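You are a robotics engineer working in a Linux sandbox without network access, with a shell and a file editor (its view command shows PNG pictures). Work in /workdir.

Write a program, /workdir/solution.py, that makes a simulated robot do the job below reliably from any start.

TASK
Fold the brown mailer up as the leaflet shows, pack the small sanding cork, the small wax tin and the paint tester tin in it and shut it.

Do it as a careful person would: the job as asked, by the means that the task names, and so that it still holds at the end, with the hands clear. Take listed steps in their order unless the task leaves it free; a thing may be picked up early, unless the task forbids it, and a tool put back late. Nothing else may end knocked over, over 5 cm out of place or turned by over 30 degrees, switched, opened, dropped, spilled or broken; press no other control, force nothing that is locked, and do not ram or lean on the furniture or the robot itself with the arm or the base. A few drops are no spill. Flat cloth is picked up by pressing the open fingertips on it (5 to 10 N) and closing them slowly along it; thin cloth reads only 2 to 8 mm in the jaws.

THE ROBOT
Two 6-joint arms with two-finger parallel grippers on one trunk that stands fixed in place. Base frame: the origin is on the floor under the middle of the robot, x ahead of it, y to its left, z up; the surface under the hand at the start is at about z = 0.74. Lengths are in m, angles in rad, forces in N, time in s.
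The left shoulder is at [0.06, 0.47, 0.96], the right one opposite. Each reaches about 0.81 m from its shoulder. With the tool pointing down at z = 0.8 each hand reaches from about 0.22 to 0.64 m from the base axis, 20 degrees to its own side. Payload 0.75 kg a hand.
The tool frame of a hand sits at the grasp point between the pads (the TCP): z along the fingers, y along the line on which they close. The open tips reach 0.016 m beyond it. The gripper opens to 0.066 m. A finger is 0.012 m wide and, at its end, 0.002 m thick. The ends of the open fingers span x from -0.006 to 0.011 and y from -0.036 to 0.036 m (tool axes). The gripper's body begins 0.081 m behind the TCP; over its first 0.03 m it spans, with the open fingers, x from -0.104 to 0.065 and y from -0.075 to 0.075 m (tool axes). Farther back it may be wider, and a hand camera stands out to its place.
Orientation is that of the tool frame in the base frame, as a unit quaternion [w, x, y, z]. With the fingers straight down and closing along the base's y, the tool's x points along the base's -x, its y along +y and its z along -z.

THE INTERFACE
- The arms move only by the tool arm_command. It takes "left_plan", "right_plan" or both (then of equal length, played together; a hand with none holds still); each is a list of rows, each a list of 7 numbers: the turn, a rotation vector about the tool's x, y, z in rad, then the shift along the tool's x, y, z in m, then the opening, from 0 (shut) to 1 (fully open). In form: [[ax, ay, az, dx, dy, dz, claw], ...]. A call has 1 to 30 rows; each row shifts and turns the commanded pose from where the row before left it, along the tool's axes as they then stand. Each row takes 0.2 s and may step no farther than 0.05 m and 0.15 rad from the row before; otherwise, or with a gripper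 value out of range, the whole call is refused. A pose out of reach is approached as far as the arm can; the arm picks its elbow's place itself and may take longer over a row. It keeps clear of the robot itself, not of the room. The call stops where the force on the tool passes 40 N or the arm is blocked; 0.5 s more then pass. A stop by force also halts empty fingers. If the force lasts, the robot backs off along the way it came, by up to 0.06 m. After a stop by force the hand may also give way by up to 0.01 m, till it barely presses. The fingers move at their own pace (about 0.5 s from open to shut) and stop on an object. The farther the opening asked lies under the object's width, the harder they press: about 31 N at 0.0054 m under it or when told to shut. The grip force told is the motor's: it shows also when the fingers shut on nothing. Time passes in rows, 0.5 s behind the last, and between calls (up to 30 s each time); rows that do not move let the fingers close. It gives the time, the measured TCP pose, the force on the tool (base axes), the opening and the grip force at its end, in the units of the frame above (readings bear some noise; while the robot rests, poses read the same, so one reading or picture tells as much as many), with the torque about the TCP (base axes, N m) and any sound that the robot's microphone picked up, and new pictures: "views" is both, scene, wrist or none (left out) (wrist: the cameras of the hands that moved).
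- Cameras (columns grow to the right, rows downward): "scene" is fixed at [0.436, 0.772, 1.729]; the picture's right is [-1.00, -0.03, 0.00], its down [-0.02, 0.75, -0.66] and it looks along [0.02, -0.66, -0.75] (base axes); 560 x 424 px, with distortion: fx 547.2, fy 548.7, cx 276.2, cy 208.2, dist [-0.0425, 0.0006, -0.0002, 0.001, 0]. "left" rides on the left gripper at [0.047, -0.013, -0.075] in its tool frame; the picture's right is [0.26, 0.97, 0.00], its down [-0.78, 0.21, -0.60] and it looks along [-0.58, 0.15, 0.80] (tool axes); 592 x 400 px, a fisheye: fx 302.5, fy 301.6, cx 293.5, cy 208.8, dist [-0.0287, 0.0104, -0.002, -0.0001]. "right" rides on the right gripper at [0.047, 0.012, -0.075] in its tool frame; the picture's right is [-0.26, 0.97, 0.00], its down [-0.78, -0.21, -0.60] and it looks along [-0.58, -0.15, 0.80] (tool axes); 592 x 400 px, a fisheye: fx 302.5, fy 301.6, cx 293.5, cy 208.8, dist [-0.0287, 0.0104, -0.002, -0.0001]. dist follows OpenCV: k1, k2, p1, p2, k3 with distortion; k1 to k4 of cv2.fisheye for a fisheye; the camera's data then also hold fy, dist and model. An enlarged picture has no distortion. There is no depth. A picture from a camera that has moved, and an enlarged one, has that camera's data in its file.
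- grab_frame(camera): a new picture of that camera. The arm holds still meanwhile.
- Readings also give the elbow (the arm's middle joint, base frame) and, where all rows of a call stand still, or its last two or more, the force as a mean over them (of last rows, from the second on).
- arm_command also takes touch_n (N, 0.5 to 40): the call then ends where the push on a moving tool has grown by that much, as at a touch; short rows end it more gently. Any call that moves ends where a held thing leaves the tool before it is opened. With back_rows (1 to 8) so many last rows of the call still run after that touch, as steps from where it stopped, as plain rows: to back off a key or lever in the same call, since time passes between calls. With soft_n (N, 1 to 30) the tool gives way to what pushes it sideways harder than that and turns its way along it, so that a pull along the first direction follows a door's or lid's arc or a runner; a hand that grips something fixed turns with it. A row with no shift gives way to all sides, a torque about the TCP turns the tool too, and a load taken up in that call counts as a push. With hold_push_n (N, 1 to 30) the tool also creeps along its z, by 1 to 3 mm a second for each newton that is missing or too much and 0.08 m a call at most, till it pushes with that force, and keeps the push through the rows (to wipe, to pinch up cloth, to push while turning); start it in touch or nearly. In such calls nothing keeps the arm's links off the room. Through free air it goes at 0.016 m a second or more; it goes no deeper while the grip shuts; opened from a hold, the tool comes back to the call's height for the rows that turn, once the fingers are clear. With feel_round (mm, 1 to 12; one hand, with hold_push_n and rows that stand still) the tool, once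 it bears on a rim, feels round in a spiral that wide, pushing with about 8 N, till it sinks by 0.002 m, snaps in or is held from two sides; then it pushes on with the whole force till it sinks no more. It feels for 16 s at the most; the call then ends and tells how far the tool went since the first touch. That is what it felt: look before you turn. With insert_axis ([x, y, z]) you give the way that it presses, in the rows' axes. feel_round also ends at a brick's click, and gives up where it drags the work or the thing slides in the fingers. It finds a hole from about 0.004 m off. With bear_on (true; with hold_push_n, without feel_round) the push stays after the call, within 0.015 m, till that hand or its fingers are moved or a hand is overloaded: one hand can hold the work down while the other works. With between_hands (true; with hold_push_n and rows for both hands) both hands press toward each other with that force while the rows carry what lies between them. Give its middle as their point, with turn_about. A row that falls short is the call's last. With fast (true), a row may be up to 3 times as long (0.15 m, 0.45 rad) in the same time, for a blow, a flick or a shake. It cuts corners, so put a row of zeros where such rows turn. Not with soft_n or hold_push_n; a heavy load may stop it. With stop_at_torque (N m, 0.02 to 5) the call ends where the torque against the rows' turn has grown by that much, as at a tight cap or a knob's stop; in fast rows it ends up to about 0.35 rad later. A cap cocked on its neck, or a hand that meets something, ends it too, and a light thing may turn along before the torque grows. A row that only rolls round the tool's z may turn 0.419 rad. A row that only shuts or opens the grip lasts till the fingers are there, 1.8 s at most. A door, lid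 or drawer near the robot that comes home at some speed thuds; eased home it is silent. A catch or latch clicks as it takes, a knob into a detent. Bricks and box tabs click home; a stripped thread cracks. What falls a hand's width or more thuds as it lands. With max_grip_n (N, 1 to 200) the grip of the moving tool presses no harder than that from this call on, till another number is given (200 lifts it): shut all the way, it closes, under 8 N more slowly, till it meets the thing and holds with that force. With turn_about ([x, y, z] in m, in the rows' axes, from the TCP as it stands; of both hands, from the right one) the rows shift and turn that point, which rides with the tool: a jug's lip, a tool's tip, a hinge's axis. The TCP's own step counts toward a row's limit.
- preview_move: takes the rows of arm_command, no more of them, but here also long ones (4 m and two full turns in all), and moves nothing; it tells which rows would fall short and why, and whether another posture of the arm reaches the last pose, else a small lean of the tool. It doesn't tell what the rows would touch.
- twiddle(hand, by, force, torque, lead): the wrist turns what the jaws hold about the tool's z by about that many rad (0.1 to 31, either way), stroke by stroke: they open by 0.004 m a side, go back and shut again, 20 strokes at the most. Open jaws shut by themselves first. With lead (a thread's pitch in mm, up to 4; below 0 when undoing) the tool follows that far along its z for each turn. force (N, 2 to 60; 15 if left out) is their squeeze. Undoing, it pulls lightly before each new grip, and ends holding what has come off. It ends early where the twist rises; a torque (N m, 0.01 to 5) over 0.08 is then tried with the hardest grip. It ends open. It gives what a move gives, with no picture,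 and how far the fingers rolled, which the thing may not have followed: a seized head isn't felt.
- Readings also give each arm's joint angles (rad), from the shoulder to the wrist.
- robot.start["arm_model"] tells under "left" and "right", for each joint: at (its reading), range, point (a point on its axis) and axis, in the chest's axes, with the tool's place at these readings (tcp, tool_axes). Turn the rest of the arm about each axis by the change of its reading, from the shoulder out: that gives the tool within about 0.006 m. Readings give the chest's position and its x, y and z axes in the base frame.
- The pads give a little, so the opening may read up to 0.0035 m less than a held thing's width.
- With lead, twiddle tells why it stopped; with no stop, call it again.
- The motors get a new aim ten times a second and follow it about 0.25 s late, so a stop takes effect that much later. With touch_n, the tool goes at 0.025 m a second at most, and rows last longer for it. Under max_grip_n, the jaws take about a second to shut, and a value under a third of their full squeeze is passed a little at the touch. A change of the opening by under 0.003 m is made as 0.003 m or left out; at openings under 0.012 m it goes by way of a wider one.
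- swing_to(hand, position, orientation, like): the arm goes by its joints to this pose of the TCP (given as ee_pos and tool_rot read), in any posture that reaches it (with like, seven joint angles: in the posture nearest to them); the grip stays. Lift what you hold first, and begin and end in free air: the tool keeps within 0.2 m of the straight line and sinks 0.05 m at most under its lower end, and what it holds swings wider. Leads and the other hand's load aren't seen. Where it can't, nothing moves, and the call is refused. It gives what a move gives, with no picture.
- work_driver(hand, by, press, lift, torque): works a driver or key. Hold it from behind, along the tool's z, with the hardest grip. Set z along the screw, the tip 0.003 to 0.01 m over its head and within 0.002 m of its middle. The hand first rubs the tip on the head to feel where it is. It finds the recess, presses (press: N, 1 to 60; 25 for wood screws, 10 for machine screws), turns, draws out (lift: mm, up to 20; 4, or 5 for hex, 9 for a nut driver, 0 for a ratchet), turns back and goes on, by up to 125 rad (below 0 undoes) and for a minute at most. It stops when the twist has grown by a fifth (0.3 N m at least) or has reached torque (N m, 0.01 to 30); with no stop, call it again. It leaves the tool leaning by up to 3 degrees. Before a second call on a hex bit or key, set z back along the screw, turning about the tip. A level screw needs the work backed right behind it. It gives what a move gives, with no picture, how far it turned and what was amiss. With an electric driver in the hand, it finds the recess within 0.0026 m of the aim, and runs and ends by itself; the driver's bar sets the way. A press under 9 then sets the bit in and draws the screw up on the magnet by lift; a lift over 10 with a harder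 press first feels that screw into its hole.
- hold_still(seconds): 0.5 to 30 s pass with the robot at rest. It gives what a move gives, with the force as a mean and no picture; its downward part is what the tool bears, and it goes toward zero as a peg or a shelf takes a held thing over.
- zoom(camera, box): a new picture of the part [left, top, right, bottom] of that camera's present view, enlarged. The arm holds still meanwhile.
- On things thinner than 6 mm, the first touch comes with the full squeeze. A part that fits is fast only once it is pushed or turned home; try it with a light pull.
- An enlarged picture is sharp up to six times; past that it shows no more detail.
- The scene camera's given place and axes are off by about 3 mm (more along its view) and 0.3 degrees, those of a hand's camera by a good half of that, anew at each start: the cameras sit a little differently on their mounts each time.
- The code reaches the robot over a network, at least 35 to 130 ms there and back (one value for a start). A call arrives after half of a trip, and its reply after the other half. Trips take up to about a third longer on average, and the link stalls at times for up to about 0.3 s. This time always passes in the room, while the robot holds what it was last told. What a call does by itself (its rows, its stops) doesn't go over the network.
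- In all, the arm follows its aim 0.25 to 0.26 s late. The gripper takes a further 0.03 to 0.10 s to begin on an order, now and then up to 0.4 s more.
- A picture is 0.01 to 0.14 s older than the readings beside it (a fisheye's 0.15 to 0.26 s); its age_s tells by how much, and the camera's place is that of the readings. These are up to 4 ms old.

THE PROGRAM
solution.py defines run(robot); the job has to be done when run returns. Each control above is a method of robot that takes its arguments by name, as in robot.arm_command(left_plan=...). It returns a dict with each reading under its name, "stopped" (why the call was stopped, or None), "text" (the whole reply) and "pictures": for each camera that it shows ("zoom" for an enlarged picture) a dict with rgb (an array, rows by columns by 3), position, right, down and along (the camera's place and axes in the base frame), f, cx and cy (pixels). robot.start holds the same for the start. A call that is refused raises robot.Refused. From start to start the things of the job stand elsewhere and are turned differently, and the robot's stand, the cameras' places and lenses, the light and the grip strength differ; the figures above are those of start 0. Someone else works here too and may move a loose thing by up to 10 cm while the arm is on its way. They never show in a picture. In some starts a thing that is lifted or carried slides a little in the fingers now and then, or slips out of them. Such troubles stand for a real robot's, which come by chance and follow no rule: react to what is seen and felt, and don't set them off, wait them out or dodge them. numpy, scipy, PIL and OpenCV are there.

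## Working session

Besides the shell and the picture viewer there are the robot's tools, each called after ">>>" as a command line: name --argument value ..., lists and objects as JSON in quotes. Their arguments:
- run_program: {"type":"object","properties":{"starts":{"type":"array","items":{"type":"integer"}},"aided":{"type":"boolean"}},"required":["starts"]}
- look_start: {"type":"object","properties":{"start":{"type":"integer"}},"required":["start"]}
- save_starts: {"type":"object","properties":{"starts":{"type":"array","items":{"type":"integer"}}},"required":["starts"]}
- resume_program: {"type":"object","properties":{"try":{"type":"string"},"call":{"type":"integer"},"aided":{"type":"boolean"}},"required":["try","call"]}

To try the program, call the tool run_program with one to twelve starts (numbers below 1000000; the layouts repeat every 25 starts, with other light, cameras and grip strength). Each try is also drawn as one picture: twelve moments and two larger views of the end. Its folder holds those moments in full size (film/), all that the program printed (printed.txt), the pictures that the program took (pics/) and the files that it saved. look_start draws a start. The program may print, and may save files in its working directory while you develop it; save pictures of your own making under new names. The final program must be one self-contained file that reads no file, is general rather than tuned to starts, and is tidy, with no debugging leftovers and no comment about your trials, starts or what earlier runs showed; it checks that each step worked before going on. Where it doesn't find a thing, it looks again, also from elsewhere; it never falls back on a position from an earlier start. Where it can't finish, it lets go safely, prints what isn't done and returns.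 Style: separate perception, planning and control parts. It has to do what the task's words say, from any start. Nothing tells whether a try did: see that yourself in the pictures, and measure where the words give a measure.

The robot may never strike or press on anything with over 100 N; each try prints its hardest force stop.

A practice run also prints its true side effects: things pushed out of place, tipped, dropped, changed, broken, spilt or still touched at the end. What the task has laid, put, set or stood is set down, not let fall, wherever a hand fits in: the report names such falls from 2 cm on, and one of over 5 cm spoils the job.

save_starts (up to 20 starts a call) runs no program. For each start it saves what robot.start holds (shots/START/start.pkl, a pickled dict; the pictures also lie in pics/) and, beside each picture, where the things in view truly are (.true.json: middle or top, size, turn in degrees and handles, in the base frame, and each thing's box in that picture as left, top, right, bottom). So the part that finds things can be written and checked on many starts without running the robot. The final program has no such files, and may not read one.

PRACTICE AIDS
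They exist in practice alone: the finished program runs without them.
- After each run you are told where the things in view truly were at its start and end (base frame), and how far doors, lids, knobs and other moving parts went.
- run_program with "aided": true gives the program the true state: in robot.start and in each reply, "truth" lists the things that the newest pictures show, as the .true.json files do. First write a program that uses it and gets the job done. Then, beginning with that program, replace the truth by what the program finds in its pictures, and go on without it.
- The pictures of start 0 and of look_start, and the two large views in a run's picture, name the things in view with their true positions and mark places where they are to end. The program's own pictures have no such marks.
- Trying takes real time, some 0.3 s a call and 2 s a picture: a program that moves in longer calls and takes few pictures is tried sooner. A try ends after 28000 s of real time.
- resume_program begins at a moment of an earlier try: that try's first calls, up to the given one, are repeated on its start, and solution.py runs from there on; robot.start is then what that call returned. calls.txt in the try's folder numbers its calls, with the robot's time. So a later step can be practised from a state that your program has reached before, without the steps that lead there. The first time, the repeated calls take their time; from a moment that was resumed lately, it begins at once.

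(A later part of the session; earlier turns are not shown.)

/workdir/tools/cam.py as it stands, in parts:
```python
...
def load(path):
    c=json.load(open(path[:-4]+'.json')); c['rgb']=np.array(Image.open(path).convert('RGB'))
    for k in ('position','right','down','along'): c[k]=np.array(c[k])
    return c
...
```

```bash
cd /workdir && cat exp/dev.py && cat exp/lib1.py exp/lib2.py exp/e34.py
```

```text
# ---- development helpers (never in the final program)
import pickle,os,time
T0=time.time()
np.set_printoptions(precision=1,suppress=True,linewidth=200)
class Spy:
    def __init__(s,robot,n0=0): s.r=robot; s.start=robot.start; s.Refused=robot.Refused; s.n=n0; s.last=robot.start; s.th={}; s._t(robot.start)
    def _t(s,r):
        for t in r.get('truth',[]): s.th[t['name'].replace('brown mailer ','')]=dict(t,n=s.n)
    def __getattr__(s,k):
        def f(**kw):
            s.n+=1; r=getattr(s.r,k)(**kw); s.last=r; s._t(r)
            ex={a:b for a,b in r.items() if a not in('text','t','truth','pictures','stops so far') and not a.startswith(('stopped ','left_','right_','chest','left joints','right joints')) and b}
            if ex: LOG('  call',s.n,str(ex)[:190])
            for l in r.get('text','').split('\n'):
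                if re.search('click|thud|sound|crack|hear',l): LOG('  SOUND',s.n,l[:150])
            return r
        return f
    def ang(s,*names):
        return ' '.join(f"{n}={s.th[n]['now']:.0f}{'' if s.th[n]['n']==s.n else '?'}" for n in (names or [k for k,v in s.th.items() if abs(v.get('now',0))>1]) if n in s.th)
    def box(s):
        t=s.th['brown mailer']; b=np.r_[np.array(t['centre'])*1000,t['yaw'],t['tilt']]
        if abs(b-s.__dict__.get('_b',0)).max()<1.5: return ''
        s._b=b; return 'box %d %d %d yaw %d tilt %d'%tuple(b)
def LOG(*a):
    with open('log.txt','a') as f: print(*a,file=f)
_half=[(-101.5,0),(-104.5,7.4),(-112,10.5),(-112,85),(-109.2,85),(-108.2,109.3),(-93.7,133.7),(-61,133.7),(-57,129.7),(-55,129.7),(-55,146.2),(-51,146.2),(-48,207.7),(-39,207.7),(-37,210.7),(-20,210.7),(-18,207.7),(18,207.7),(20,210.7),(37,210.7),(39,207.7),(48,207.7),(51,146.2),(55,146.2),(55,129.7),(57,129.7),(61,133.7),(93.7,133.7),(108.2,109.3),(109.2,85),(112,85),(112,77),(114,77),(116,87.3),(122.3,97.3),(130.7,107),(143,116.7),(158,125.3),(191.7,125.3),(208.5,77),(216,77),(216,72.3),(246.7,72.3),(254.4,70.8),(260.8,66.4),(265.2,60),(266.7,52.3)]
def _outline():
    poly=np.array(_half+[(u,-v) for u,v in _half[:0:-1]]); P=[];N=[]
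    for a,b in zip(poly,np.roll(poly,-1,0)):
        L=np.linalg.norm(b-a); n=int(L/4)
        if L>=9:
            for s in (np.arange(n)+.5)/n: P.append([*(a+(b-a)*s),CARD]); N.append(np.array([-(b-a)[1],(b-a)[0],0])/L)
    return np.array(P),np.array(N)
def match_flat(view,M):
    P,N=_outline(); T=np.cross(N,EZ)
    im=cv2.GaussianBlur(view.rgb.astype(np.float32),(0,0),0.7); s=im.sum(2); dm=im[...,0]-im[...,2]; ch=dm/(s+60)
    ok=cv2.erode((cv2.GaussianBlur(s,(0,0),2)>230).astype(np.uint8),np.ones((7,7))).astype(np.float32)
    C0=inverse(M)@view.frame; x=np.zeros(6)
    for it,rng in enumerate([40,40,40,30,20,12,8,5,4,4]):
        C=C0@nudge(x); p=view.project(P,C); t=unit(view.project(P+T*.1,C)-p); n=np.c_[-t[:,1],t[:,0]]
        n*=np.sign(((view.project(P+N*.1,C)-p)*n).sum(1))[:,None]
        ds=np.arange(-rng,rng+.1,.25 if rng<10 else 1); q=p[:,None]+n[:,None]*ds[None,:,None]
        I=ch if rng>10 else dm/500
        g=(sample(I,q-n[:,None]*1.2)-sample(I,q+n[:,None]*1.2))*sample(ok,q)
        j=g.argmax(1); good=(g.max(1)>0.03)&(j>0)&(j<len(ds)-1); tg=p+n*ds[j][:,None]
        f=lambda x: np.r_[((view.project(P[good],C0@nudge(x))-tg[good])*n[good]).sum(1),x[:3]/(.3 if it<3 else 3 if it<6 else 100)]
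        r=least_squares(f,x,loss='cauchy',f_scale=max(0.5,rng/8),x_scale=[1]*3+[.005]*3); x=r.x
    return P[good],tg[good],n[good],np.median(abs(r.fun))
def tool(point,along,closing,at=TIP):
    z=unit(along); y=unit(np.asarray(closing,float)-z*(z@np.asarray(closing,float))); R=np.stack([np.cross(y,z),y,z],1)
    return pose(R,np.asarray(point,float)-R@at)
def lean(az,tilt): return np.array([cosd(az)*sind(tilt),sind(az)*sind(tilt),-cosd(tilt)])
def flat(az): return np.array([cosd(az),sind(az),0])
def mount0(side):
    r=unit([.257*side,.966,0]); a=unit([-.577,.153*side,.802]); r=unit(r-a*(a@r)); return pose(np.stack([r,np.cross(a,r),a],1),[47.3,-12.5*side,-75.8])
def dev_calibrate(rig,M):
    obs=[]; c=apply(M,[50,0,0])
    for side in (RIGHT,LEFT):
        rig.swing({-side:Step(tool([300,-side*330,980],-EZ,flat(90+side*30)),66)})
        az=heading(c-shoulder(side))
        for roll,laz,tilt,hgt in ((-85,-20,15,140),(-40,50,30,90),(0,0,5,150),(20,-55,32,90),(85,20,15,140)):
            T=tool([0,0,0],lean(az+laz,tilt),flat(az+90+roll)); d=T[:3,2]+.6*(T@mount0(side))[:3,2]
            T=Step(shifted(T,c+d/d[2]*hgt),66); rig.swing({side:T})
            v=View(rig.robot.grab_frame(camera=NAME[side])['pictures'][NAME[side]],rig.arms[side].pose@mount0(side)) if rig.wait(.5) is None else 0
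            P,tg,n,e=match_flat(v,M)
            if e<.35: obs.append((side,rig.arms[side].q.copy(),v,P,tg,n))
    sig=np.tile([.03]*6+[1.7]*3+[.003]*3,2)
    def res(x):
        o=[x/sig*1.5]
        for side,q,v,P,tg,n in obs:
            y=x[:12] if side==LEFT else x[12:]
            o.append(((v.project(apply(M,P),forward(side,q+y[:6])@mount0(side)@nudge(y[6:]))-tg)*n).sum(1))
        return np.concatenate(o)
    x=least_squares(res,np.zeros(24),x_scale=sig,loss='soft_l1',f_scale=3).x
    r=least_squares(res,x,x_scale=sig,loss='soft_l1'); LOG('calib',len(obs),r.x/sig,np.median(abs(r.fun)))
    for side,y in zip(SIDES,r.x.reshape(2,12)): rig.arms[side].offsets=y[:6]; rig.arms[side].mount=mount0(side)@nudge(y[6:])
TN={'front':'front wall','back':'back wall','lid':'lid','tuck':'tuck flap'}
for _s in SIDES:
    for _a,_b in (('front ear',)*2,('back ear',)*2,('outer','outer wall'),('top','wall top'),('inner','inner wall'),('wing','lid wing')): TN[_a,_s]=NAME[_s]+' '+_b
def short(n): return n if isinstance(n,str) else ''.join(w[0] for w in n[0].split())+'LR'[n[1]<0]
def true_mailer(R):
    t=R.th['brown mailer']; return Mailer(on_table(t['centre'][0]*1000,t['centre'][1]*1000,t['yaw']+90),{k:R.th[v]['now'] for k,v in TN.items() if v in R.th})
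def changes(R):
    old=R.__dict__.setdefault('_a',{}); o=[]
    for k,v in TN.items():
        if v in R.th and abs(R.th[v]['now']-old.get(k,0))>1: old[k]=R.th[v]['now']; o.append(f'{short(k)}={old[k]:.0f}')
    return ' '.join(o)+' '+R.box()
class _P(pickle.Pickler):
    def persistent_id(s,o):
        if isinstance(o,Spy): return 'robot'
        if isinstance(o,type) and globals().get(o.__name__) is o and o.__module__==Rig.__module__: return o.__name__
def save(job,name):
    R=job.rig.robot
    with open(f'ck_{name}.pkl','wb') as f: _P(f).dump((R.n,R.th,job))
    LOG('CHECKPOINT',name,R.n,'t',R.last.get('t'),'real',int(time.time()-T0))
def restore(robot):
    import base64,io
    R=Spy(robot)
    class U(pickle.Unpickler):
        def persistent_load(s,p): return R if p=='robot' else globals()[p]
    R.n,th,job=U(io.BytesIO(base64.b64decode(CK))).load(); R.th=th|R.th
    for a in job.rig.arms.values(): a.servo.__dict__.setdefault('strain',np.zeros(6))
    return job
def dev_zoom(job,p=(0,0,60),hw=150):
    v=job.dev_scene; c=v.project(apply(job.mailer.frame,p)); w=hw*v.focal[0]/np.linalg.norm(apply(job.mailer.frame,p)-v.frame[:3,3])
    job.rig.robot.zoom(camera='scene',box=[int(max(0,c[0]-w*1.33)),int(max(0,c[1]-w)),int(min(560,c[0]+w*1.33)),int(min(424,c[1]+w))])
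SG=np.array([100,600,400,30,150,30.])
def _hook():
    do=Job.do
    def f(s,side,steps,*a,**k):
        try: do(s,side,steps,*a,**k)
        finally:
            R=s.rig.robot; A=s.rig.arms[side]; Q=s.mailer.frame[:3,:3].T*np.array([[1],[side],[1]])
            ch=changes(R)
            if ch.strip() or np.linalg.norm(A.miss)>4: LOG(R.n,NAME[side][0],apply(steps[-1].pose,TIP).round().astype(int),'miss',Q@A.miss,'f',Q@(A.push+np.linalg.lstsq(jacobian(side,A.q)[:3].T/SG[:,None],A.servo.STIFFNESS*(A.servo.aim-A.q)/SG,rcond=None)[0]),'w%.0f'%A.width,ch)
    Job.do=f
_hook()
def use_truth():
    def look(s,*a,**k): s.mailer=true_mailer(s.rig.robot)
    Job.look=look
def dev_start(robot):
    job=Job(Spy(robot)); job.dev_scene=View(robot.start['pictures']['scene']); job.dev_scene.rgb=None
    return job
THN={'cork':'small sanding cork','wax':'small wax tin','paint':'paint tester tin'}
def thing(j,n): t=j.rig.robot.th[THN[n]]; return t['centre'][0]*1000,t['centre'][1]*1000,t['yaw']
def carry_thing(j,side,A,B,w,tilt=0,up=60):
    a=at_thing(A,tilt,66); b=at_thing(B,tilt,0); r=j.rig
    r.swing({side:a.moved(70*EZ)}); r.move(side,[a],20,free=True); r.move(side,[a.opened(0)]); LOG('grip',r.arms[side].width)
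    r.move(side,[a.opened(0).moved(up*EZ),b.moved(up*EZ)],30); r.move(side,[b.moved(12*EZ)],15); r.move(side,[b],6); LOG('down',r.arms[side].miss,r.arms[side].force)
    r.move(side,[b.opened(w+5)]); r.move(side,[b.opened(w+5).moved(up*EZ)],15,free=True)
def relocate(j,side,to):
    s=pinch(j.mailer.folds,'front',(-90,35),0,-1,30); j.approach(side,s); j.do(side,[s.opened(0)])
    j.rig.move(side,[s.opened(0).mirrored(side).placed(to)],15); j.look(); j.do(side,[j.now(side).opened(30)]); j.withdraw(side); j.look()
def _ob(j): return [block(on_table(*thing(j,n)),(-35,-35,0),(35,35,26)) for n in THN]+[block(np.eye(4),(620,-600,700),(900,200,1000))]
Job.other_blocks=_ob
def hold_front(j,side,to):
    s=front_hold(j.mailer.folds['front'],30); j.approach(side,s); j.do(side,[s.opened(0),front_hold()])
    j.rig.move(side,[front_hold().mirrored(side).placed(to)],15); j.mailer=Mailer(to,j.mailer.folds); j.do(side,[front_hold().pushing(-16*EZ)]); j.look()
def let_go(j,side): j.do(side,[j.now(side).opened(26)]); j.withdraw(side); j.look()
def raise_side(j,side):
    for i in range(4):
        j.nip(side,-10,INNER_END_V,58,46); j.look(); f=j.mailer.folds
        if f['top',side]+f['inner',side]>7: break
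    j.withdraw(side)
    S=side_raised(); j.approach(side,S[0]); j.do(side,S[1:4],8)
    for a,b in ((4,7),(7,9),(9,12)): j.do(side,S[a:b])
    j.rig.wait(4); j.do(side,S[10:5:-1]); j.withdraw(side); j.look()
def info(j,side,tag):
    R=j.rig.robot; j.look(); f=j.mailer.folds; e=apply(j.mailer.placement(('inner',side)),[0,212.3*side,CARD/2])
    LOG(tag,R.n,'ff',R.last.get(NAME[side]+'_finger_force'),'w%.1f'%j.rig.arms[side].width,[f[k,side] for k in('outer','top','inner')],e[1:],'dz%.1f'%j.rig.arms[side].miss[2])
def do_crimp(j,side,end):
    f=j.mailer.folds; E=(EAR_AT[end],LEFT); S=crimp(f|{E:f[EAR_AT[end],side]},E,end*88,-90-end*30,end)
    j.approach(side,S[0],40); j.do(side,S[1:6]); j.do(side,S[6:-1]+[S[-1].opened(9)]); j.do(side,S[-2::-1]); j.withdraw(side,40); j.look()
def press_top(j,side):
    s=astride((83,61),0,0)
    j.do(side,[astride((HALF_WIDTH+SKIN,10),0,10,False).opened(22),s.opened(22).moved(15*EZ)],15,free=True); info(j,side,'released')
    j.do(side,[s.moved(15*EZ)]*3+[s.moved(8*EZ)],8,free=True)
    for f in (6,12,18): j.do(side,[s.pushing(-f*EZ)]*2,4); info(j,side,('press',f))
    j.do(side,[s.moved(20*EZ)]); info(j,side,'up'); j.withdraw(side); j.stand_by(side)
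def roll(j,side):
    S=side_rolled(); j.travel(side,S[0].moved([0,35,5]))
    j.do(side,S[:9]); info(j,side,'rolled'); j.do(side,[astride((HALF_WIDTH+SKIN+1,z),t,w,False) for z,t,w in ((34,2,26),(24,0,30),(18,0,33),(10,0,35))]); info(j,side,'down')
    A=lambda w,z=10: astride((HALF_WIDTH+SKIN,z),0,max(w,10),False).opened(w)
    j.do(side,[A(w) for w in (29,23,17,9.5)]); info(j,side,'shut')
    for i in range(5):
        j.do(side,[A(10,0).opened(14),A(10,14).opened(14),A(10,14).opened(14)]); j.do(side,[A(9.5,14)]); j.rig.wait(.5)
        j.do(side,[A(9.5,-2)],2); info(j,side,('slide',i))
        if j.mailer.folds['top',side]>79.5: break
def where(j):
    R=j.rig.robot; M=inverse(true_mailer(R).frame)
    LOG('  things',*[f"{n} {apply(M,np.array(R.th[THN[n]]['centre'])*1000)}{'' if R.th[THN[n]]['n']==R.n else '?'} y{R.th[THN[n]]['yaw']:.0f} t{R.th[THN[n]]['tilt']:.0f}" for n in THN])
def pack(j,side,n,u,v,tilt,w,z,out,yaw,yaw2=0):
    r=j.rig; x,y,_=thing(j,n); a=at_thing(shifted(on_table(x,y,yaw),z*EZ),tilt,66); blocks=mailer_blocks(j.mailer)+j.other_blocks()
    r.travel(side,a.moved(60*EZ),blocks); r.move(side,[a],20,free=True); r.move(side,[a.opened(0)]); LOG('grip',n,r.arms[side].width)
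    M=j.mailer.frame; b=at_thing(pose(turn(EZ,yaw2),(u,v,CARD+z)),tilt,0)
    go=lambda S,*p,**k: r.move(side,[s.placed(M) for s in S],*p,**k)
    r.move(side,[a.opened(0).moved(80*EZ)],25); r.swing({side:b.moved([-u-45,150-v,80]).placed(M)}); go([b.moved([-20*sind(tilt),0,80])],25,free=True); go([b.moved(12*EZ)],15); LOG(r.arms[side].miss); go([b],6); LOG('down',r.arms[side].miss); where(j)
    b=b.opened(w+8); go([b])
    if out:
        s=np.sign(v); b=b.placed(turn_about(apply(b.pose,TIP)-s*(w/2+4)*EY,EX,s*18)).moved(s*out*EY); go([b],4); LOG('pushed',r.arms[side].miss); where(j)
    go([backed_off(b,40),backed_off(b,80)],15,free=True); j.look(); where(j); LOG(changes(r.robot))
def both(j,steps,*a,**k):
    j.rig.follow({s:[j.in_base(s,t) for t in steps] for s in SIDES},*a,**k); LOG(j.rig.robot.n,'both',*[j.rig.arms[s].miss for s in SIDES],changes(j.rig.robot))

def wing(j,side):
    f=j.mailer.folds; e=f['wing',side]; T=lambda a,w=0: wing_turned(f,a,w,-150,(166,106))
    j.approach(side,T(e,24)); j.do(side,[T(e)]); j.do(side,[T(a) for a in np.linspace(e,122,7)]); j.rig.wait(6); j.do(side,[T(100),T(80),T(68),T(68,24)]); j.withdraw(side,60); j.look()
    f=j.mailer.folds; S=crimp(f|{('wing',LEFT):f['wing',side]},('wing',LEFT),170,-120,1,34,2.5)
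    j.approach(side,S[0],40); j.do(side,S[1:3]); j.do(side,S[3:6]); j.do(side,S[6:-1]+[S[-1].opened(9)]); j.rig.wait(1); j.do(side,[s.pushing([0,0,0]) for s in S[-2::-1]]); j.withdraw(side,50); j.look()
def tuck(j,side,top=95):
    f=j.mailer.folds; T=lambda a,w=0: tuck_turned(f,a,w,-105,(246,57),-1)
    j.approach(side,T(f['tuck'],24)); j.do(side,[T(0)]); j.do(side,[T(a) for a in (20,40,60,80,top)]); j.rig.wait(10); j.do(side,[T(75),T(52),T(52,24)]); j.withdraw(side,50); j.look()
def shut(j,side):
    L=lambda a,t,r=30: lid_led(a,t,np.interp(a,[0,60],[62,5]),20,r,10); t=j.mailer.folds['tuck']
    s=L(0,t-10,25); j.travel(side,s.moved([40,20,30])); j.do(side,[s.moved([10,0,8])],free=True)
    for S in (((0,t-10,25),(20,t+5,28)),((32,78),),((42,95),),((50,112),),((62,115),),((68,112,26),),((73,108,22),)): j.do(side,[L(*s) for s in S],6)
    dev_zoom(j)
    P=lambda a,w: hand(on_lid(a,86,10),5,0,w,1)
    j.do(side,[L(74,60,20),P(76,20),P(80,0)],5)
    for a in (85,90): j.do(side,[P(a,0)],4)
    j.do(side,[P(90,0).pushing(-8*EZ)]*2); j.rig.wait(10); j.do(side,[P(a,0) for a in (85,75,60)],5); j.withdraw(side)
def hold_front(j,side,to):
    s=front_hold(j.mailer.folds['front'],30); j.approach(side,s); j.do(side,[s.opened(0),front_hold()])
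    j.rig.move(side,[front_hold().mirrored(side).placed(to)],15); j.mailer=Mailer(to,j.mailer.folds); j.do(side,[front_hold().pushing(-16*EZ)]); j.look()
def let_go(j,side): j.do(side,[j.now(side).opened(26)]); j.withdraw(side); j.look()
def raise_side(j,side):
    for i in range(4):
        j.nip(side,-10,INNER_END_V,58,46); j.look(); f=j.mailer.folds
        if f['top',side]+f['inner',side]>7: break
    j.withdraw(side)
    S=side_raised(); j.approach(side,S[0]); j.do(side,S[1:4],8)
    for a,b in ((4,7),(7,9),(9,12)): j.do(side,S[a:b])
    j.rig.wait(4); j.do(side,S[10:5:-1]); j.withdraw(side); j.look()
def info(j,side,tag):
    R=j.rig.robot; j.look(); f=j.mailer.folds; e=apply(j.mailer.placement(('inner',side)),[0,212.3*side,CARD/2])
    LOG(tag,R.n,'ff',R.last.get(NAME[side]+'_finger_force'),'w%.1f'%j.rig.arms[side].width,[f[k,side] for k in('outer','top','inner')],e[1:],'dz%.1f'%j.rig.arms[side].miss[2])
def do_crimp(j,side,end):
    f=j.mailer.folds; E=(EAR_AT[end],LEFT); S=crimp(f|{E:f[EAR_AT[end],side]},E,end*88,-90-end*30,end)
    j.approach(side,S[0],40); j.do(side,S[1:6]); j.do(side,S[6:-1]+[S[-1].opened(9)]); j.do(side,S[-2::-1]); j.withdraw(side,40); j.look()
def press_top(j,side):
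    s=astride((83,61),0,0)
    j.do(side,[astride((HALF_WIDTH+SKIN,10),0,10,False).opened(22),s.opened(22).moved(15*EZ)],15,free=True); info(j,side,'released')
    j.do(side,[s.moved(15*EZ)]*3+[s.moved(8*EZ)],8,free=True)
    for f in (6,12,18): j.do(side,[s.pushing(-f*EZ)]*2,4); info(j,side,('press',f))
    j.do(side,[s.moved(20*EZ)]); info(j,side,'up'); j.withdraw(side); j.stand_by(side)
def roll(j,side):
    S=side_rolled(); j.travel(side,S[0].moved([0,35,5]))
    j.do(side,S[:9]); info(j,side,'rolled'); j.do(side,[astride((HALF_WIDTH+SKIN+1,z),t,w,False) for z,t,w in ((34,2,26),(24,0,30),(18,0,33),(10,0,35))]); info(j,side,'down')
    A=lambda w,z=10: astride((HALF_WIDTH+SKIN,z),0,max(w,10),False).opened(w)
    j.do(side,[A(w) for w in (29,23,17,9.5)]); info(j,side,'shut')
    for i in range(5):
        j.do(side,[A(10,0).opened(14),A(10,14).opened(14),A(10,14).opened(14)]); j.do(side,[A(9.5,14)]); j.rig.wait(.5)
        j.do(side,[A(9.5,-2)],2); info(j,side,('slide',i))
        if j.mailer.folds['top',side]>79.5: break
def where(j):
    R=j.rig.robot; M=inverse(true_mailer(R).frame)
    LOG('  things',*[f"{n} {apply(M,np.array(R.th[THN[n]]['centre'])*1000)}{'' if R.th[THN[n]]['n']==R.n else '?'} y{R.th[THN[n]]['yaw']:.0f} t{R.th[THN[n]]['tilt']:.0f}" for n in THN])
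def pack(j,side,n,u,v,tilt,w,z,out,yaw,yaw2=0):
    r=j.rig; x,y,_=thing(j,n); a=at_thing(shifted(on_table(x,y,yaw),z*EZ),tilt,66); blocks=mailer_blocks(j.mailer)+j.other_blocks()
    r.travel(side,a.moved(60*EZ),blocks); r.move(side,[a],20,free=True); r.move(side,[a.opened(0)]); LOG('grip',n,r.arms[side].width)
    M=j.mailer.frame; b=at_thing(pose(turn(EZ,yaw2),(u,v,CARD+z)),tilt,0)
    go=lambda S,*p,**k: r.move(side,[s.placed(M) for s in S],*p,**k)
    r.move(side,[a.opened(0).moved(80*EZ)],25); r.swing({side:b.moved([-u-45,150-v,80]).placed(M)}); go([b.moved([-20*sind(tilt),0,80])],25,free=True); go([b.moved(12*EZ)],15); LOG(r.arms[side].miss); go([b],6); LOG('down',r.arms[side].miss); where(j)
    b=b.opened(w+8); go([b])
    if out:
        s=np.sign(v); b=b.placed(turn_about(apply(b.pose,TIP)-s*(w/2+4)*EY,EX,s*18)).moved(s*out*EY); go([b],4); LOG('pushed',r.arms[side].miss); where(j)
    go([backed_off(b,40),backed_off(b,80)],15,free=True); j.look(); where(j); LOG(changes(r.robot))
def both(j,steps,*a,**k):
    j.rig.follow({s:[j.in_base(s,t) for t in steps] for s in SIDES},*a,**k); LOG(j.rig.robot.n,'both',*[j.rig.arms[s].miss for s in SIDES],changes(j.rig.robot))

def wing(j,side):
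    f=j.mailer.folds; e=f['wing',side]; T=lambda a,w=0: wing_turned(f,a,w,-150,(166,106))
    j.approach(side,T(e,24)); j.do(side,[T(e)]); j.do(side,[T(a) for a in np.linspace(e,122,7)]); j.rig.wait(6); j.do(side,[T(100),T(80),T(68),T(68,24)]); j.withdraw(side,60); j.look()
    f=j.mailer.folds; S=crimp(f|{('wing',LEFT):f['wing',side]},('wing',LEFT),170,-120,1,34,2.5)
    j.approach(side,S[0],40); j.do(side,S[1:3]); j.do(side,S[3:6]); j.do(side,S[6:-1]+[S[-1].opened(9)]); j.rig.wait(1); j.do(side,[s.pushing([0,0,0]) for s in S[-2::-1]]); j.withdraw(side,50); j.look()
def tuck(j,side,top=95):
    f=j.mailer.folds; T=lambda a,w=0: tuck_turned(f,a,w,-105,(246,57),-1)
    j.approach(side,T(f['tuck'],24)); j.do(side,[T(0)]); j.do(side,[T(a) for a in (20,40,60,80,top)]); j.rig.wait(10); j.do(side,[T(75),T(52),T(52,24)]); j.withdraw(side,50); j.look()
def shut(j,side):
    L=lambda a,t,r=30: lid_led(a,t,np.interp(a,[0,60],[62,5]),20,r,10); t=j.mailer.folds['tuck']
    s=L(0,t-10,25); j.travel(side,s.moved([40,20,30])); j.do(side,[s.moved([10,0,8])],free=True)
    for S in (((0,t-10,25),(20,t+5,28)),((32,78),),((42,95),),((50,112),),((62,115),),((68,112,26),),((73,108,22),)): j.do(side,[L(*s) for s in S],6)
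    dev_zoom(j)
    P=lambda a,w: hand(on_lid(a,86,10),5,0,w,1)
    j.do(side,[L(74,60,20),P(76,20),P(80,0)],5)
    for a in (85,90): j.do(side,[P(a,0)],4)
    j.do(side,[P(90,0).pushing(-8*EZ)]*2); j.rig.wait(10); j.do(side,[P(a,0) for a in (85,75,60)],5); j.withdraw(side)
def run(robot):
    use_truth(); j=restore(robot); j.look(); R=j.rig.robot
    for side in (RIGHT,LEFT):
        j.press(-side,rim_hold(),16); LOG('hold',j.now(-side).lowest); j.look(); wing(j,side)
        if side==RIGHT: j.withdraw(-side); j.stand_by(LEFT,RIGHT); j.look()
    save(j,'wings'); tuck(j,LEFT); dev_zoom(j); save(j,'tuck')
    if min(j.mailer.folds['wing',s] for s in SIDES)<80: return
    shut(j,LEFT); j.withdraw(RIGHT); j.stand_by(LEFT); j.rig.wait(20); LOG(changes(R)); dev_zoom(j); save(j,'shut')
```

```bash
cd /workdir && cat exp/e13.py exp/e14.py exp/e15.py exp/e16.py; cat old/src_054/d_plan.py; cat tools/clear.py tools/top.py; ls runs | tail -5; ls shots/0 shots/0/pics
```

```text
def run(robot):
    use_truth(); j=restore(robot)
    st=hand([0,20,CARD],30,0,WIDE).resting_at(CARD); st=j.press(RIGHT,st,5)
    j.rig.move(RIGHT,[st.mirrored(RIGHT).placed(on_table(315,0,0))],8); j.look(); j.withdraw(RIGHT); j.look(); j.stand_by(RIGHT)
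    j.press(LEFT,floor_hold(BACK),20); j.look(); save(j,'held')
    for i in range(4):
        j.nip(RIGHT,78,EAR_END_V,49,36); j.look()
        if j.mailer.folds['back ear',RIGHT]>6: break
    j.withdraw(RIGHT); save(j,'ear')
    s=under_ear(BACK); j.approach(RIGHT,s[0])
    j.do(RIGHT,s[1:4],6)
    for t in s[4:]: j.do(RIGHT,[t],6)
    dev_zoom(j)
    for A in ((35,50),(65,80),(95,)): j.do(RIGHT,wall_between_jaws(BACK,A))
    dev_zoom(j); j.do(RIGHT,wall_between_jaws(BACK,(70,50,30))); j.withdraw(RIGHT,100); j.withdraw(LEFT,100); j.look(); dev_zoom(j); save(j,'back1')
    j.press(LEFT,side_hold(BACK)); j.look()
    a0=j.mailer.folds['back']-10
    if a0<20: return
    j.approach(RIGHT,wall_over(BACK,[a0])[0],100)
    for A in ((60,75),(90,105),(120,135),(150,165)): j.do(RIGHT,wall_over(BACK,A))
    dev_zoom(j); j.do(RIGHT,wall_over(BACK,(145,125,105,85,65))); j.withdraw(RIGHT,100); j.look(); dev_zoom(j); save(j,'back2')
def overbend(j,end,top,hold,mid,fin):
    f=j.mailer.folds; W=WALL_AT[end]; M0=j.mailer.frame
    s=ear_held(end,f[W],f[EAR_AT[end],RIGHT],36); j.approach(RIGHT,s); j.do(RIGHT,[s.opened(0)])
    loc=lambda a,M,e=None: ear_held(end,a,e).mirrored(RIGHT).placed(inverse(M0)@M).mirrored(RIGHT)
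    A=np.linspace(f[W],top,11)[1:]
    for B in (A[:5],A[5:]): j.do(RIGHT,[loc(a,blend(M0,mid,np.interp(a,[60,120],[0,1]))) for a in B])
    if hold: j.rig.wait(hold)
    j.do(RIGHT,[loc(a,mid) for a in (130,118,105)]+[loc(94,mid,-10),loc(84,mid,-5)]); j.do(RIGHT,[loc(84,fin,-5)])
    j.do(RIGHT,[j.now(RIGHT).opened(36)]); j.withdraw(RIGHT,80); j.look()
def run(robot):
    use_truth(); j=restore(robot); j.look(); j.stand_by(LEFT)
    overbend(j,BACK,146,10,on_table(380,0,12),on_table(440,0,0)); j.stand_by(LEFT,RIGHT); dev_zoom(j); save(j,'back2')
    j.press(LEFT,floor_hold(FRONT),20); j.look()
    for i in range(4):
        j.nip(RIGHT,-78,EAR_END_V,49,36); j.look()
        if j.mailer.folds['front ear',RIGHT]>6: break
    j.withdraw(RIGHT)
    s=under_ear(FRONT); j.approach(RIGHT,s[0]); j.do(RIGHT,s[1:4],8); j.do(RIGHT,s[4:])
    j.do(RIGHT,wall_raised(FRONT,(15,30,45,58))); j.do(RIGHT,wall_raised(FRONT,(42,25))); j.do(RIGHT,[j.now(RIGHT).opened(36)]); j.withdraw(RIGHT); j.withdraw(LEFT,100); j.look(); save(j,'front1')
    overbend(j,FRONT,146,10,on_table(440,0,0),on_table(420,0,0)); j.stand_by(LEFT,RIGHT); dev_zoom(j); save(j,'front2')
def do_side(j,side):
    j.press(-side,box_hold(),18); j.look()
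    for i in range(4):
        j.nip(side,-8,INNER_END_V,58,46); j.look(); f=j.mailer.folds
        if f['top',side]+f['inner',side]>7: break
    j.withdraw(side)
    S=side_raised(); j.approach(side,S[0]); j.do(side,S[1:4],8)
    for a,b in ((4,7),(7,9),(9,12)): j.do(side,S[a:b])
    S=side_rolled(); j.do(side,S[:7]); j.do(side,S[7:10]); j.do(side,S[10:12]); j.do(side,S[12:])
    j.do(side,[S[12].opened(20)]); j.withdraw(side); j.stand_by(side); j.withdraw(-side); j.stand_by(-side); j.look(); dev_zoom(j)
def run(robot):
    use_truth(); j=restore(robot); j.look()
    for end in (FRONT,BACK):
        f=j.mailer.folds; W=WALL_AT[end]
        s=ear_held(end,f[W],f[EAR_AT[end],RIGHT],24); j.approach(RIGHT,s); j.do(RIGHT,[s.opened(0)]+[ear_held(end,a) for a in (92,105,120,138)])
        j.do(RIGHT,[ear_pressed(end,a) for a in (147,156,165)],4); j.rig.wait(3)
        j.do(RIGHT,[ear_pressed(end,150).pushing([0,0,0])]+[ear_held(end,a) for a in (135,120,105)]+[ear_held(end,92,-5),ear_held(end,92,-5,24)]); j.withdraw(RIGHT); j.look(); j.stand_by(RIGHT)
    save(j,'walls')
    for side in (RIGHT,LEFT):
        j.press(-side,side_hold(1),12); j.look()
        for end in (BACK,FRONT):
            f=j.mailer.folds; e=f[EAR_AT[end],side]; j.approach(side,ear_turned(f,end,e,24))
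            j.do(side,[ear_turned(f,end,a) for a in (e,*np.linspace(e,122,7))]); j.rig.wait(6)
            j.do(side,[ear_turned(f,end,a) for a in (100,80,68)]+[ear_turned(f,end,68,24)]); j.withdraw(side); j.look()
        j.withdraw(-side); j.stand_by(LEFT,RIGHT)
    dev_zoom(j); save(j,'ears')
    do_side(j,LEFT); save(j,'side1')
    if j.mailer.folds['inner',LEFT]>70: do_side(j,RIGHT); save(j,'side2')
def run(robot):
    use_truth(); j=restore(robot); j.look(); end=FRONT
    for hold in (30,60,120):
        f=j.mailer.folds; W=WALL_AT[end]
        s=ear_held(end,f[W],f[EAR_AT[end],RIGHT],30)
        if hold==30: j.approach(RIGHT,s)
        j.do(RIGHT,[s,s.opened(0)]+[ear_held(end,a) for a in (92,105,120,135,146)])
        t=time.time()
        for i in range(hold//30): j.rig.wait(30)
        LOG('real',time.time()-t)
        j.do(RIGHT,[ear_held(end,a) for a in (135,120,105)]+[ear_held(end,90,-5),ear_held(end,90,-5,36)])
        for i in range(2): j.rig.wait(10); j.do(RIGHT,[ear_held(end,90,-5,36)]); LOG(hold,j.rig.robot.th['front wall']['now'],j.rig.robot.th['back wall']['now'])
        j.look()
# ======================================================================================
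# Planning. Strokes are lists of steps for the left hand in the mailer's frame; the right hand
# mirrors them. `end` is BACK or FRONT.
# ======================================================================================

BACK, FRONT = 1, -1
WALL_AT = {BACK: "back", FRONT: "front"}
EAR_AT = {BACK: "back ear", FRONT: "front ear"}
WIDE = 62.0
SKIN = CARD / 2 + 1.0  # from the middle of the card to the middle of a fingertip that touches it


def hand(point, tilt, roll, opening=0.0, jaw=0, toward=-90.0):
    """The step that puts a fingertip (`jaw` +1 or -1), or the middle between both, at `point`.

    The fingers lean by `tilt` to point `toward` that heading. At `roll` 0 the jaw +1 lies toward the lid and
    the hand's camera outward; at 90 that jaw lies outward and the camera toward the front.
    """
    upright = np.array([[0, 1.0, 0], [1, 0, 0], [0, 0, -1]])
    R = turn([sind(toward), -cosd(toward), 0], tilt) @ turn(EZ, roll + toward + 90) @ upright
    return Step(pose(R, point - R @ (TIP + jaw * (opening / 2 + 1) * EY)), opening)


def behind_wall(end, angle, height, v):
    """The place of a fingertip on the outside of the front or back wall, `height` from its crease."""
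    return np.array([end * (HALF_DEPTH + height * cosd(angle) + SKIN * sind(angle)), v,
                     CARD / 2 + height * sind(angle) - SKIN * cosd(angle)])


def at_edge(point, tilt=5.0):
    return hand(point, tilt, 90, WIDE, 1)


def nip_arc(start, radius, top, force):
    """A fingertip that presses against a flap's cut edge carries it up by friction."""
    return [at_edge(start + radius * np.array([0, cosd(a) - 1, sind(a)]), 5 - a / 4)
            .pushing([0, -force * cosd(a), -force * sind(a)]) for a in np.linspace(0, top, 5)[1:]]


def pinch(folds, name, point, toward, face=1, opening=0.0, jaw=0):
    """Jaws round a panel, the fingertips at its `point` and pointing `toward` a heading, both as it lay flat.

    With `face` 1 the jaw +1 is on the panel's outside. With a `jaw` given, that one touches the panel.
    """
    z, y = np.array([cosd(toward), sind(toward), 0]), -face * EZ
    R = np.stack([np.cross(y, z), y, z], 1)
    touching = TIP + jaw * max(opening - CARD, 0) / 2 * EY
    return Step(Mailer(None, folds).placement(name) @ pose(R, [*point, CARD / 2] - R @ touching), opening)


def ear_held_low(end, wall, ear=50.0, opening=0.0):
    name = EAR_AT[end], LEFT
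    return pinch({WALL_AT[end]: wall, name: ear}, name, (end * 92, 94), -118 if end == BACK else -70, 1, opening, 1)


def under_ear(end):
    """The outer jaw slides under a raised ear as a wedge, and the jaws shut on it."""
    slide = [hand([end * u, v, z], 58, 90, WIDE, 1) for u, v, z in ((82, 146, 12), (82, 141, 3), (84, 124, 3), (90, 102, 5))]
    return slide + [ear_held_low(end, 0, 45, WIDE)] + [ear_held_low(end, 0, 50, w) for w in (50, 40, 30, 20, 10, 0, 0)]


def wall_raised(end, angles):
    return [ear_held_low(end, a, np.interp(a, [0, 60], [50, 40 if end == BACK else 48])) for a in angles]


def ear_held(end, wall, ear=None, opening=0.0):
    """A grip on an ear by which its wall can be bent right over: the ear is turned so that the hand stays aloft."""
    name = EAR_AT[end], LEFT
    if ear is None:
        ear = np.interp(wall, [60, 80, 105, 135], [25, 12, -15, -20])
    return pinch({WALL_AT[end]: wall, name: ear}, name, (end * 90, 106), -90 - end * 38, -end, opening)


def wall_pressed(end, wall):
    """Shut fingertips on the outside of the front or back wall, with the hand clear of the lid."""
    v, tilts, roll, toward = (60, (73, 35), 34, -150) if end == BACK else (45, (54, 25), -90, 0)
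    return hand(behind_wall(end, wall, 42, v), np.interp(wall, [70, 160], tilts), roll, toward=toward)


def floor_hold(end):
    return hand([-16, 56, CARD], 53, 0, 36).resting_at(CARD)


def side_hold(end):
    return hand([0, 142, CARD], 45, 0, 60).resting_at(CARD)


def backed_off(step, distance=70.0):
    return step.moved(-distance * step.pose[:3, 2])


def standby():
    return hand([-30, 250, 150], 25, 40, WIDE)


def crimp(folds, name, along, toward, face=1, radius=22.0, force=0.0):
    """One jaw sweeps a flap round from behind; then both press it flat on the panel that bears it."""
    panel = PANELS[name]
    foot = panel.hinge + along * np.abs(panel.axis)

    def sweep(angle, opening):
        step = pinch({}, "floor", (foot + (radius * cosd(angle) + SKIN * sind(angle)) * panel.outward)[:2], toward, face, opening)
        step = step.moved((radius * sind(angle) - SKIN * cosd(angle) - opening / 2 - 1) * EZ)
        push = force * np.clip((angle - folds[name]) / 50, 0, 1) * -panel.outward
        return step.pushing(push).placed(Mailer(None, folds).placement(panel.parent))

    angles = np.linspace(min(folds[name] - 30, 60), 120, 6)
    return ([sweep(a, max(radius * sind(min(a, 90)) + 12, 14)) for a in angles]
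            + [sweep(140, radius * 0.64 + 8), sweep(157, radius * 0.39 + 5.5), sweep(172, radius * 0.14 + 4).opened(0)])


def at_thing(place, tilt, opening):
    """Jaws round a thing whose frame is `place`; they close along its y."""
    R = turn(EY, -tilt) @ turn(EX, 180)
    return Step(place @ pose(R, -R @ TIP), opening).resting_at(place[2, 3] + 4)


def ear_turned(folds, end, angle, opening=0.0):
    name = EAR_AT[end], LEFT
    toward, face = (-140, 1) if end == BACK else (-16, -1)
    return pinch(folds | {name: angle}, name, (end * 88, 108), toward, face, opening)


def front_hold(wall=90.0, opening=0.0, v=35, toward=-32, face=-1):
    return pinch({"front": wall}, "front", (-88, v), toward, face, opening)


def on_inner(outer, top, inner, radius=20.0):
    """Where (v, z) a fingertip touches the outside of the inner wall."""
    mailer = Mailer(None, {("outer", LEFT): outer, ("top", LEFT): top, ("inner", LEFT): inner})
    return apply(mailer.placement(("inner", LEFT)), [0, INNER_V + radius, -1])[1:]


def side_raised():
    """The outer jaw slides under the inner wall, raises the side and lays the inner wall level."""

    def outer_jaw(place, lean):
        point = np.array([-15.0, *place])
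        return hand(point, 58 - lean / 3, 90, WIDE, 1).placed(turn_about(point, EY, -lean))

    slide = [outer_jaw(place, 0) for place in ((222, 12), (217, 3), (195, 3), (172, 4))]
    return slide + [outer_jaw(on_inner(*folds), folds[0] / 9) for folds in (
        (10, 12, 12), (30, 10, 10), (50, 10, 10), (70, 12, 12), (90, 16, 14), (91, 32, 18), (91, 48, 22), (91, 62, 26))]


def astride(place, tilt, opening, inner=True):
    """The jaws on either side of a side wall, with the inner or the outer fingertip at `place` (v, z)."""
    point = np.array([-18.0, *place])
    return hand(point, tilt, -90, opening, 1 if inner else -1).placed(turn_about(point, EY, -7))


def side_rolled():
    """The inner jaw tips the inner wall into the box, the outer one gathers the side, and both press it together."""
    return ([astride(on_inner(*folds), 12, WIDE) for folds in ((40, 15, 5), (65, 25, 10), (88, 40, 20), (88, 62, 28), (86, 72, 40))]
            + [astride(on_inner(88, 72, 40), 12, w) for w in (50, 40)]
            + [astride((HALF_WIDTH + SKIN + 1, z), tilt, w, False) for z, tilt, w in ((48, 10, 29), (42, 6, 26), (34, 2, 22), (24, 0, 18), (14, 0, 16))]
            + [astride((HALF_WIDTH - 2.4, 14), 0, 0, False)])


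def wing_turned(folds, angle, opening=0.0, toward=-130, point=(172, 104), face=1):
    name = "wing", LEFT
    return pinch(folds | {name: angle}, name, point, toward, face, opening)


def tuck_turned(folds, angle, opening=0.0, toward=-120, point=(240, 50), face=1):
    return pinch(folds | {"tuck": angle}, "tuck", point, toward, face, opening)


def on_lid(lid, reach, v=0.0):
    """Where a fingertip touches the outside of the lid, `reach` from its crease."""
    return apply(Mailer(None, {"back": 90, "lid": lid}).placement("lid"), [LID_U + reach, v, -1])


def rim_hold(tilt=50.0, u=-10.0, opening=50.0):
    return hand([u, HALF_WIDTH - 4.5 - 5.5 * cosd(tilt), 0], tilt, 0, opening).resting_at(WALL + CARD)


def lid_led(lid, tuck, lean, on_lid=20.0, on_tuck=30.0, v=0.0, face=1):
    """One fingertip on the outside of the lid and one on the tuck flap; the hand leans along their crease."""
    mailer = Mailer(None, {"back": 90, "lid": lid, "tuck": tuck})
    a = apply(mailer.placement("lid"), [TUCK_U - on_lid, v, -0.5])
    b = apply(mailer.placement("tuck"), [TUCK_U + on_tuck, v, -0.5])
    y = face * unit(a - b)
    z = cosd(lean) * np.cross(EY, unit(a - b)) - sind(lean) * EY
    R = np.stack([np.cross(y, z), y, z], 1)
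    return Step(pose(R, (a + b) / 2 - R @ (TIP + 5 * face * EX)), np.linalg.norm(a - b))


def wall_hold(opening=0.0, u=-5, toward=-50, face=-1):
    """A grip on a finished side wall."""
    name = "outer", LEFT
    return pinch({name: 90}, name, (u, HALF_WIDTH + 30), toward, face, opening).moved(-3.4 * EY)


# offline clearance checker
import glob
exec(''.join(open(f).read() for f in sorted(glob.glob('/workdir/src/*.py'))))
from scipy.spatial import ConvexHull
import itertools
np.set_printoptions(precision=1,suppress=True,linewidth=200)
class Hull:
    def __init__(s,pts,d=6):
        pts=np.array(pts,float); h=ConvexHull(pts); s.eq=np.unique(np.round(h.equations,5),axis=0); P=[pts]
        for t in h.simplices:
            for a,b in ((0,1),(1,2),(0,2)):
                a,b=pts[t[a]],pts[t[b]]; P.append(np.linspace(a,b,int(np.linalg.norm(a-b)/d)+2))
        P=np.vstack(P); _,i=np.unique(np.round(P/(d*.6)),axis=0,return_index=True); s.P=np.vstack([pts,P[i]]); s.c=pts.mean(0); s.r=np.linalg.norm(pts-s.c,axis=1).max(); s.pts=pts; s.tri=h.simplices
    def sd(s,P): return (P@s.eq[:,:3].T+s.eq[:,3]).max(1)
def box(x,y,z): return list(itertools.product(x,y,z))
_sec=[(16,(-2.5,8.5),(0,2)),(2.5,(-7,11),(.3,7)),(-32,(-21,18),(4,22.3)),(-55,(-28,28),(6.5,26)),(-77,(-28,28),(6.5,26))]
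FING={j:[Hull(box(a[1],np.array(a[2])*j,[a[0]])+box(b[1],np.array(b[2])*j,[b[0]]),4) for a,b in zip(_sec,_sec[1:])] for j in (1,-1)}
BODY={s:dict(rail=Hull(box((-19,19),(-75,75),(-100,-77))),body=Hull(box((-30,30),(-33,33),(-225,-100)),10),d405=Hull(box((-115,-65),(-25,25),(-140,-96))),brk=Hull(box((-70,-19),(-10,10),(-125,-100))),cam=Hull(box((40,65),(-12.5*s-14,-12.5*s+14),(-92,-70))+box([19],(-8,8),(-100,-85)))) for s in SIDES}
FORE=Hull(box((-28,28),(-28,28),(-300,0)),14)
PH={n:Hull([(*p,z) for p in P.polygon for z in (0,CARD)],4) for n,P in PANELS.items()}
PLAT=Hull(box((0,180),(-600,600),(790,833)),15)
def hand_parts(side,step):
    T=step.pose; o=[(('tip' if i==0 else 'fing')+'+-'[j<0],h,T@pose(p=(0,j*step.opening/2,0))) for j in (1,-1) for i,h in enumerate(FING[j])]
    o+=[(n,h,T) for n,h in BODY[side].items()]
    q=solve_arm(side,T)
    if q is not None: o.append(('fore',FORE,pose(_rz(q[0])@_ry(q[1]+q[2]),apply(T,[0,0,-200]))))
    return o
def nm(n): return n if isinstance(n,str) else n[0].replace(' ','_')+'LR'[n[1]<0]
def card_parts(m): return [(nm(n),PH[n],m.frame@m.placement(n)) for n in PANELS]
def dist(A,B,lim):
    out={}
    for na,ha,Ta in A:
        for nb,hb,Tb in B:
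            T=inverse(Tb)@Ta
            if hb.sd(apply(T,ha.c)[None])[0]-ha.r>lim: continue
            d=hb.sd(apply(T,ha.P)).min()
            if d>lim: continue
            d2=ha.sd(apply(inverse(T),hb.P)).min(); d=min(d,d2) if min(d,d2)<0 else max(d,d2)
            if d<lim: out[na,nb]=min(d,out.get((na,nb),99))
    return out
def check(title,frames,lim=8,skip=(),quiet=False):
    "frames: list of (mailer,{side:step in base frame})"
    worst={}; Q={s:[] for s in SIDES}
    def put(k,d,i):
        if d<worst.get(k,(99,))[0]: worst[k]=(d,i)
    for i,(m,st) in enumerate(frames):
        C=card_parts(m); H={s:hand_parts(s,t) for s,t in st.items()}
        for s in H:
            L='LR'[s<0]; q=solve_arm(s,st[s].pose)
            if q is None: put((L,'UNREACH'),-99,i)
            else: Q[s].append(np.r_[np.linalg.norm(apply(st[s].pose,[0,0,-200])-shoulder(s)),np.degrees(q[3:])])
            for (a,b),d in dist(H[s],C,lim).items():
                if not (a.startswith('tip') and b in skip): put((L+a,b),d,i)
            for (a,b),d in dist(H[s],[('plat',PLAT,np.eye(4))],25).items(): put((L+a,b),d-15,i)
            for n,h,T in H[s]:
                z=apply(T,h.pts)[:,2].min()-TABLE_Z
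                if z<lim and not n.startswith('tip'): put((L+n,'table'),z,i)
        if len(H)==2:
            for (a,b),d in dist(H[LEFT],H[RIGHT],lim+10).items(): put(('L'+a,'R'+b),d-10,i)
    if not quiet:
        print('##',title,*[f"| {'LR'[s<0]} reach {np.max(q,0)[0]:.0f} q345 {np.min(q,0)[1:].round()}..{np.max(q,0)[1:].round()}" for s,q in Q.items() if q])
        print('   ',', '.join(f'{a}/{b} {d:.0f}@{i}' for (a,b),(d,i) in sorted(worst.items(),key=lambda t:t[1])[:12]))
    return worst,Q
import sys,pickle,json,glob
exec(''.join(open(f).read() for f in sorted(glob.glob('/workdir/src/*.py'))))
ims=[]
for n in map(int,sys.argv[2:]):
    s=pickle.load(open(f'/workdir/shots/{n}/start.pkl','rb')); v=View(s['pictures']['scene'])
    S=3.2
    xs=np.arange(900,-50,-S); ys=np.arange(600,-600,-S)
    P=np.stack([*np.meshgrid(xs,ys,indexing='ij'),np.full((len(xs),len(ys)),740.)],-1)
    p=v.project(P).astype(np.float32); im=cv2.remap(v.rgb[...,::-1].copy(),p[...,0],p[...,1],cv2.INTER_LINEAR)
    for x in range(0,901,100):
        for y in range(-600,601,100): cv2.circle(im,(int((600-y)/S),int((900-x)/S)),2 if (x,y) in((0,0),(300,0),(600,0)) else 1,(0,0,255),-1)
    cv2.putText(im,str(n),(3,18),0,.6,(0,255,255),2); ims.append(im)
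while len(ims)%5: ims.append(ims[0]*0)
cv2.imwrite(sys.argv[1],np.vstack([np.hstack(ims[i:i+5]) for i in range(0,len(ims),5)]))
050_start19
051_start19
052_start19
053_start19
054_start19
shots/0:
pics
start.pkl

shots/0/pics:
000_left.json
000_left.png
000_left.true.json
000_right.json
000_right.png
000_right.true.json
000_scene.json
000_scene.png
000_scene.true.json
```

View /workdir/start0/pics/000_scene.png

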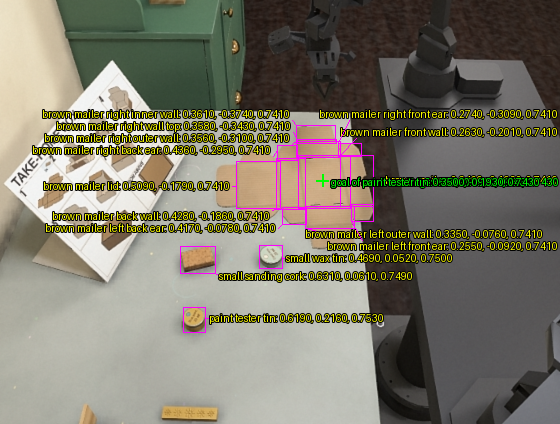

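```bash
cd /workdir && python3 tools/top.py view/a.png $(seq 0 24) && python3 - <<'E'
import json,pickle
s=pickle.load(open('/workdir/shots/0/start.pkl','rb'))
print([k for k in s]); print({k:(v if k!='rgb' else v.shape) for k,v in s['pictures']['left'].items()})
t=json.load(open('/workdir/shots/0/pics/000_scene.true.json'))
print(type(t)); 
for x in (t if isinstance(t,list) else list(t.values())[0])[:5]: print(x)
E
```

```text
['stopped', 'text', 't', 'left_ee_pos', 'left_tool_rot', 'left_ft_force', 'left_torque', 'left_width', 'left_finger_force', 'left_joint angles', 'left_elbow', 'right_ee_pos', 'right_tool_rot', 'right_ft_force', 'right_torque', 'right_width', 'right_finger_force', 'right_joint angles', 'right_elbow', 'chest position', 'chest axes', 'pictures', 'arm_model']
{'position': array([0.2995, 0.6799, 1.0622]), 'right': array([-0.2604,  0.9654, -0.0114]), 'down': array([0.7879, 0.2193, 0.5754]), 'along': array([ 0.558 ,  0.1408, -0.8178]), 'f': 302.5, 'cx': 293.5, 'cy': 208.8, 'fy': 301.6, 'dist': array([-0.0287,  0.0104, -0.002 , -0.0001]), 'model': 'fisheye', 'age_s': 0.249, 'rgb': (400, 592, 3)}
<class 'dict'>Traceback (most recent call last):
  File "<stdin>", line 6, in <module>
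TypeError: 'float' object is not subscriptable
```

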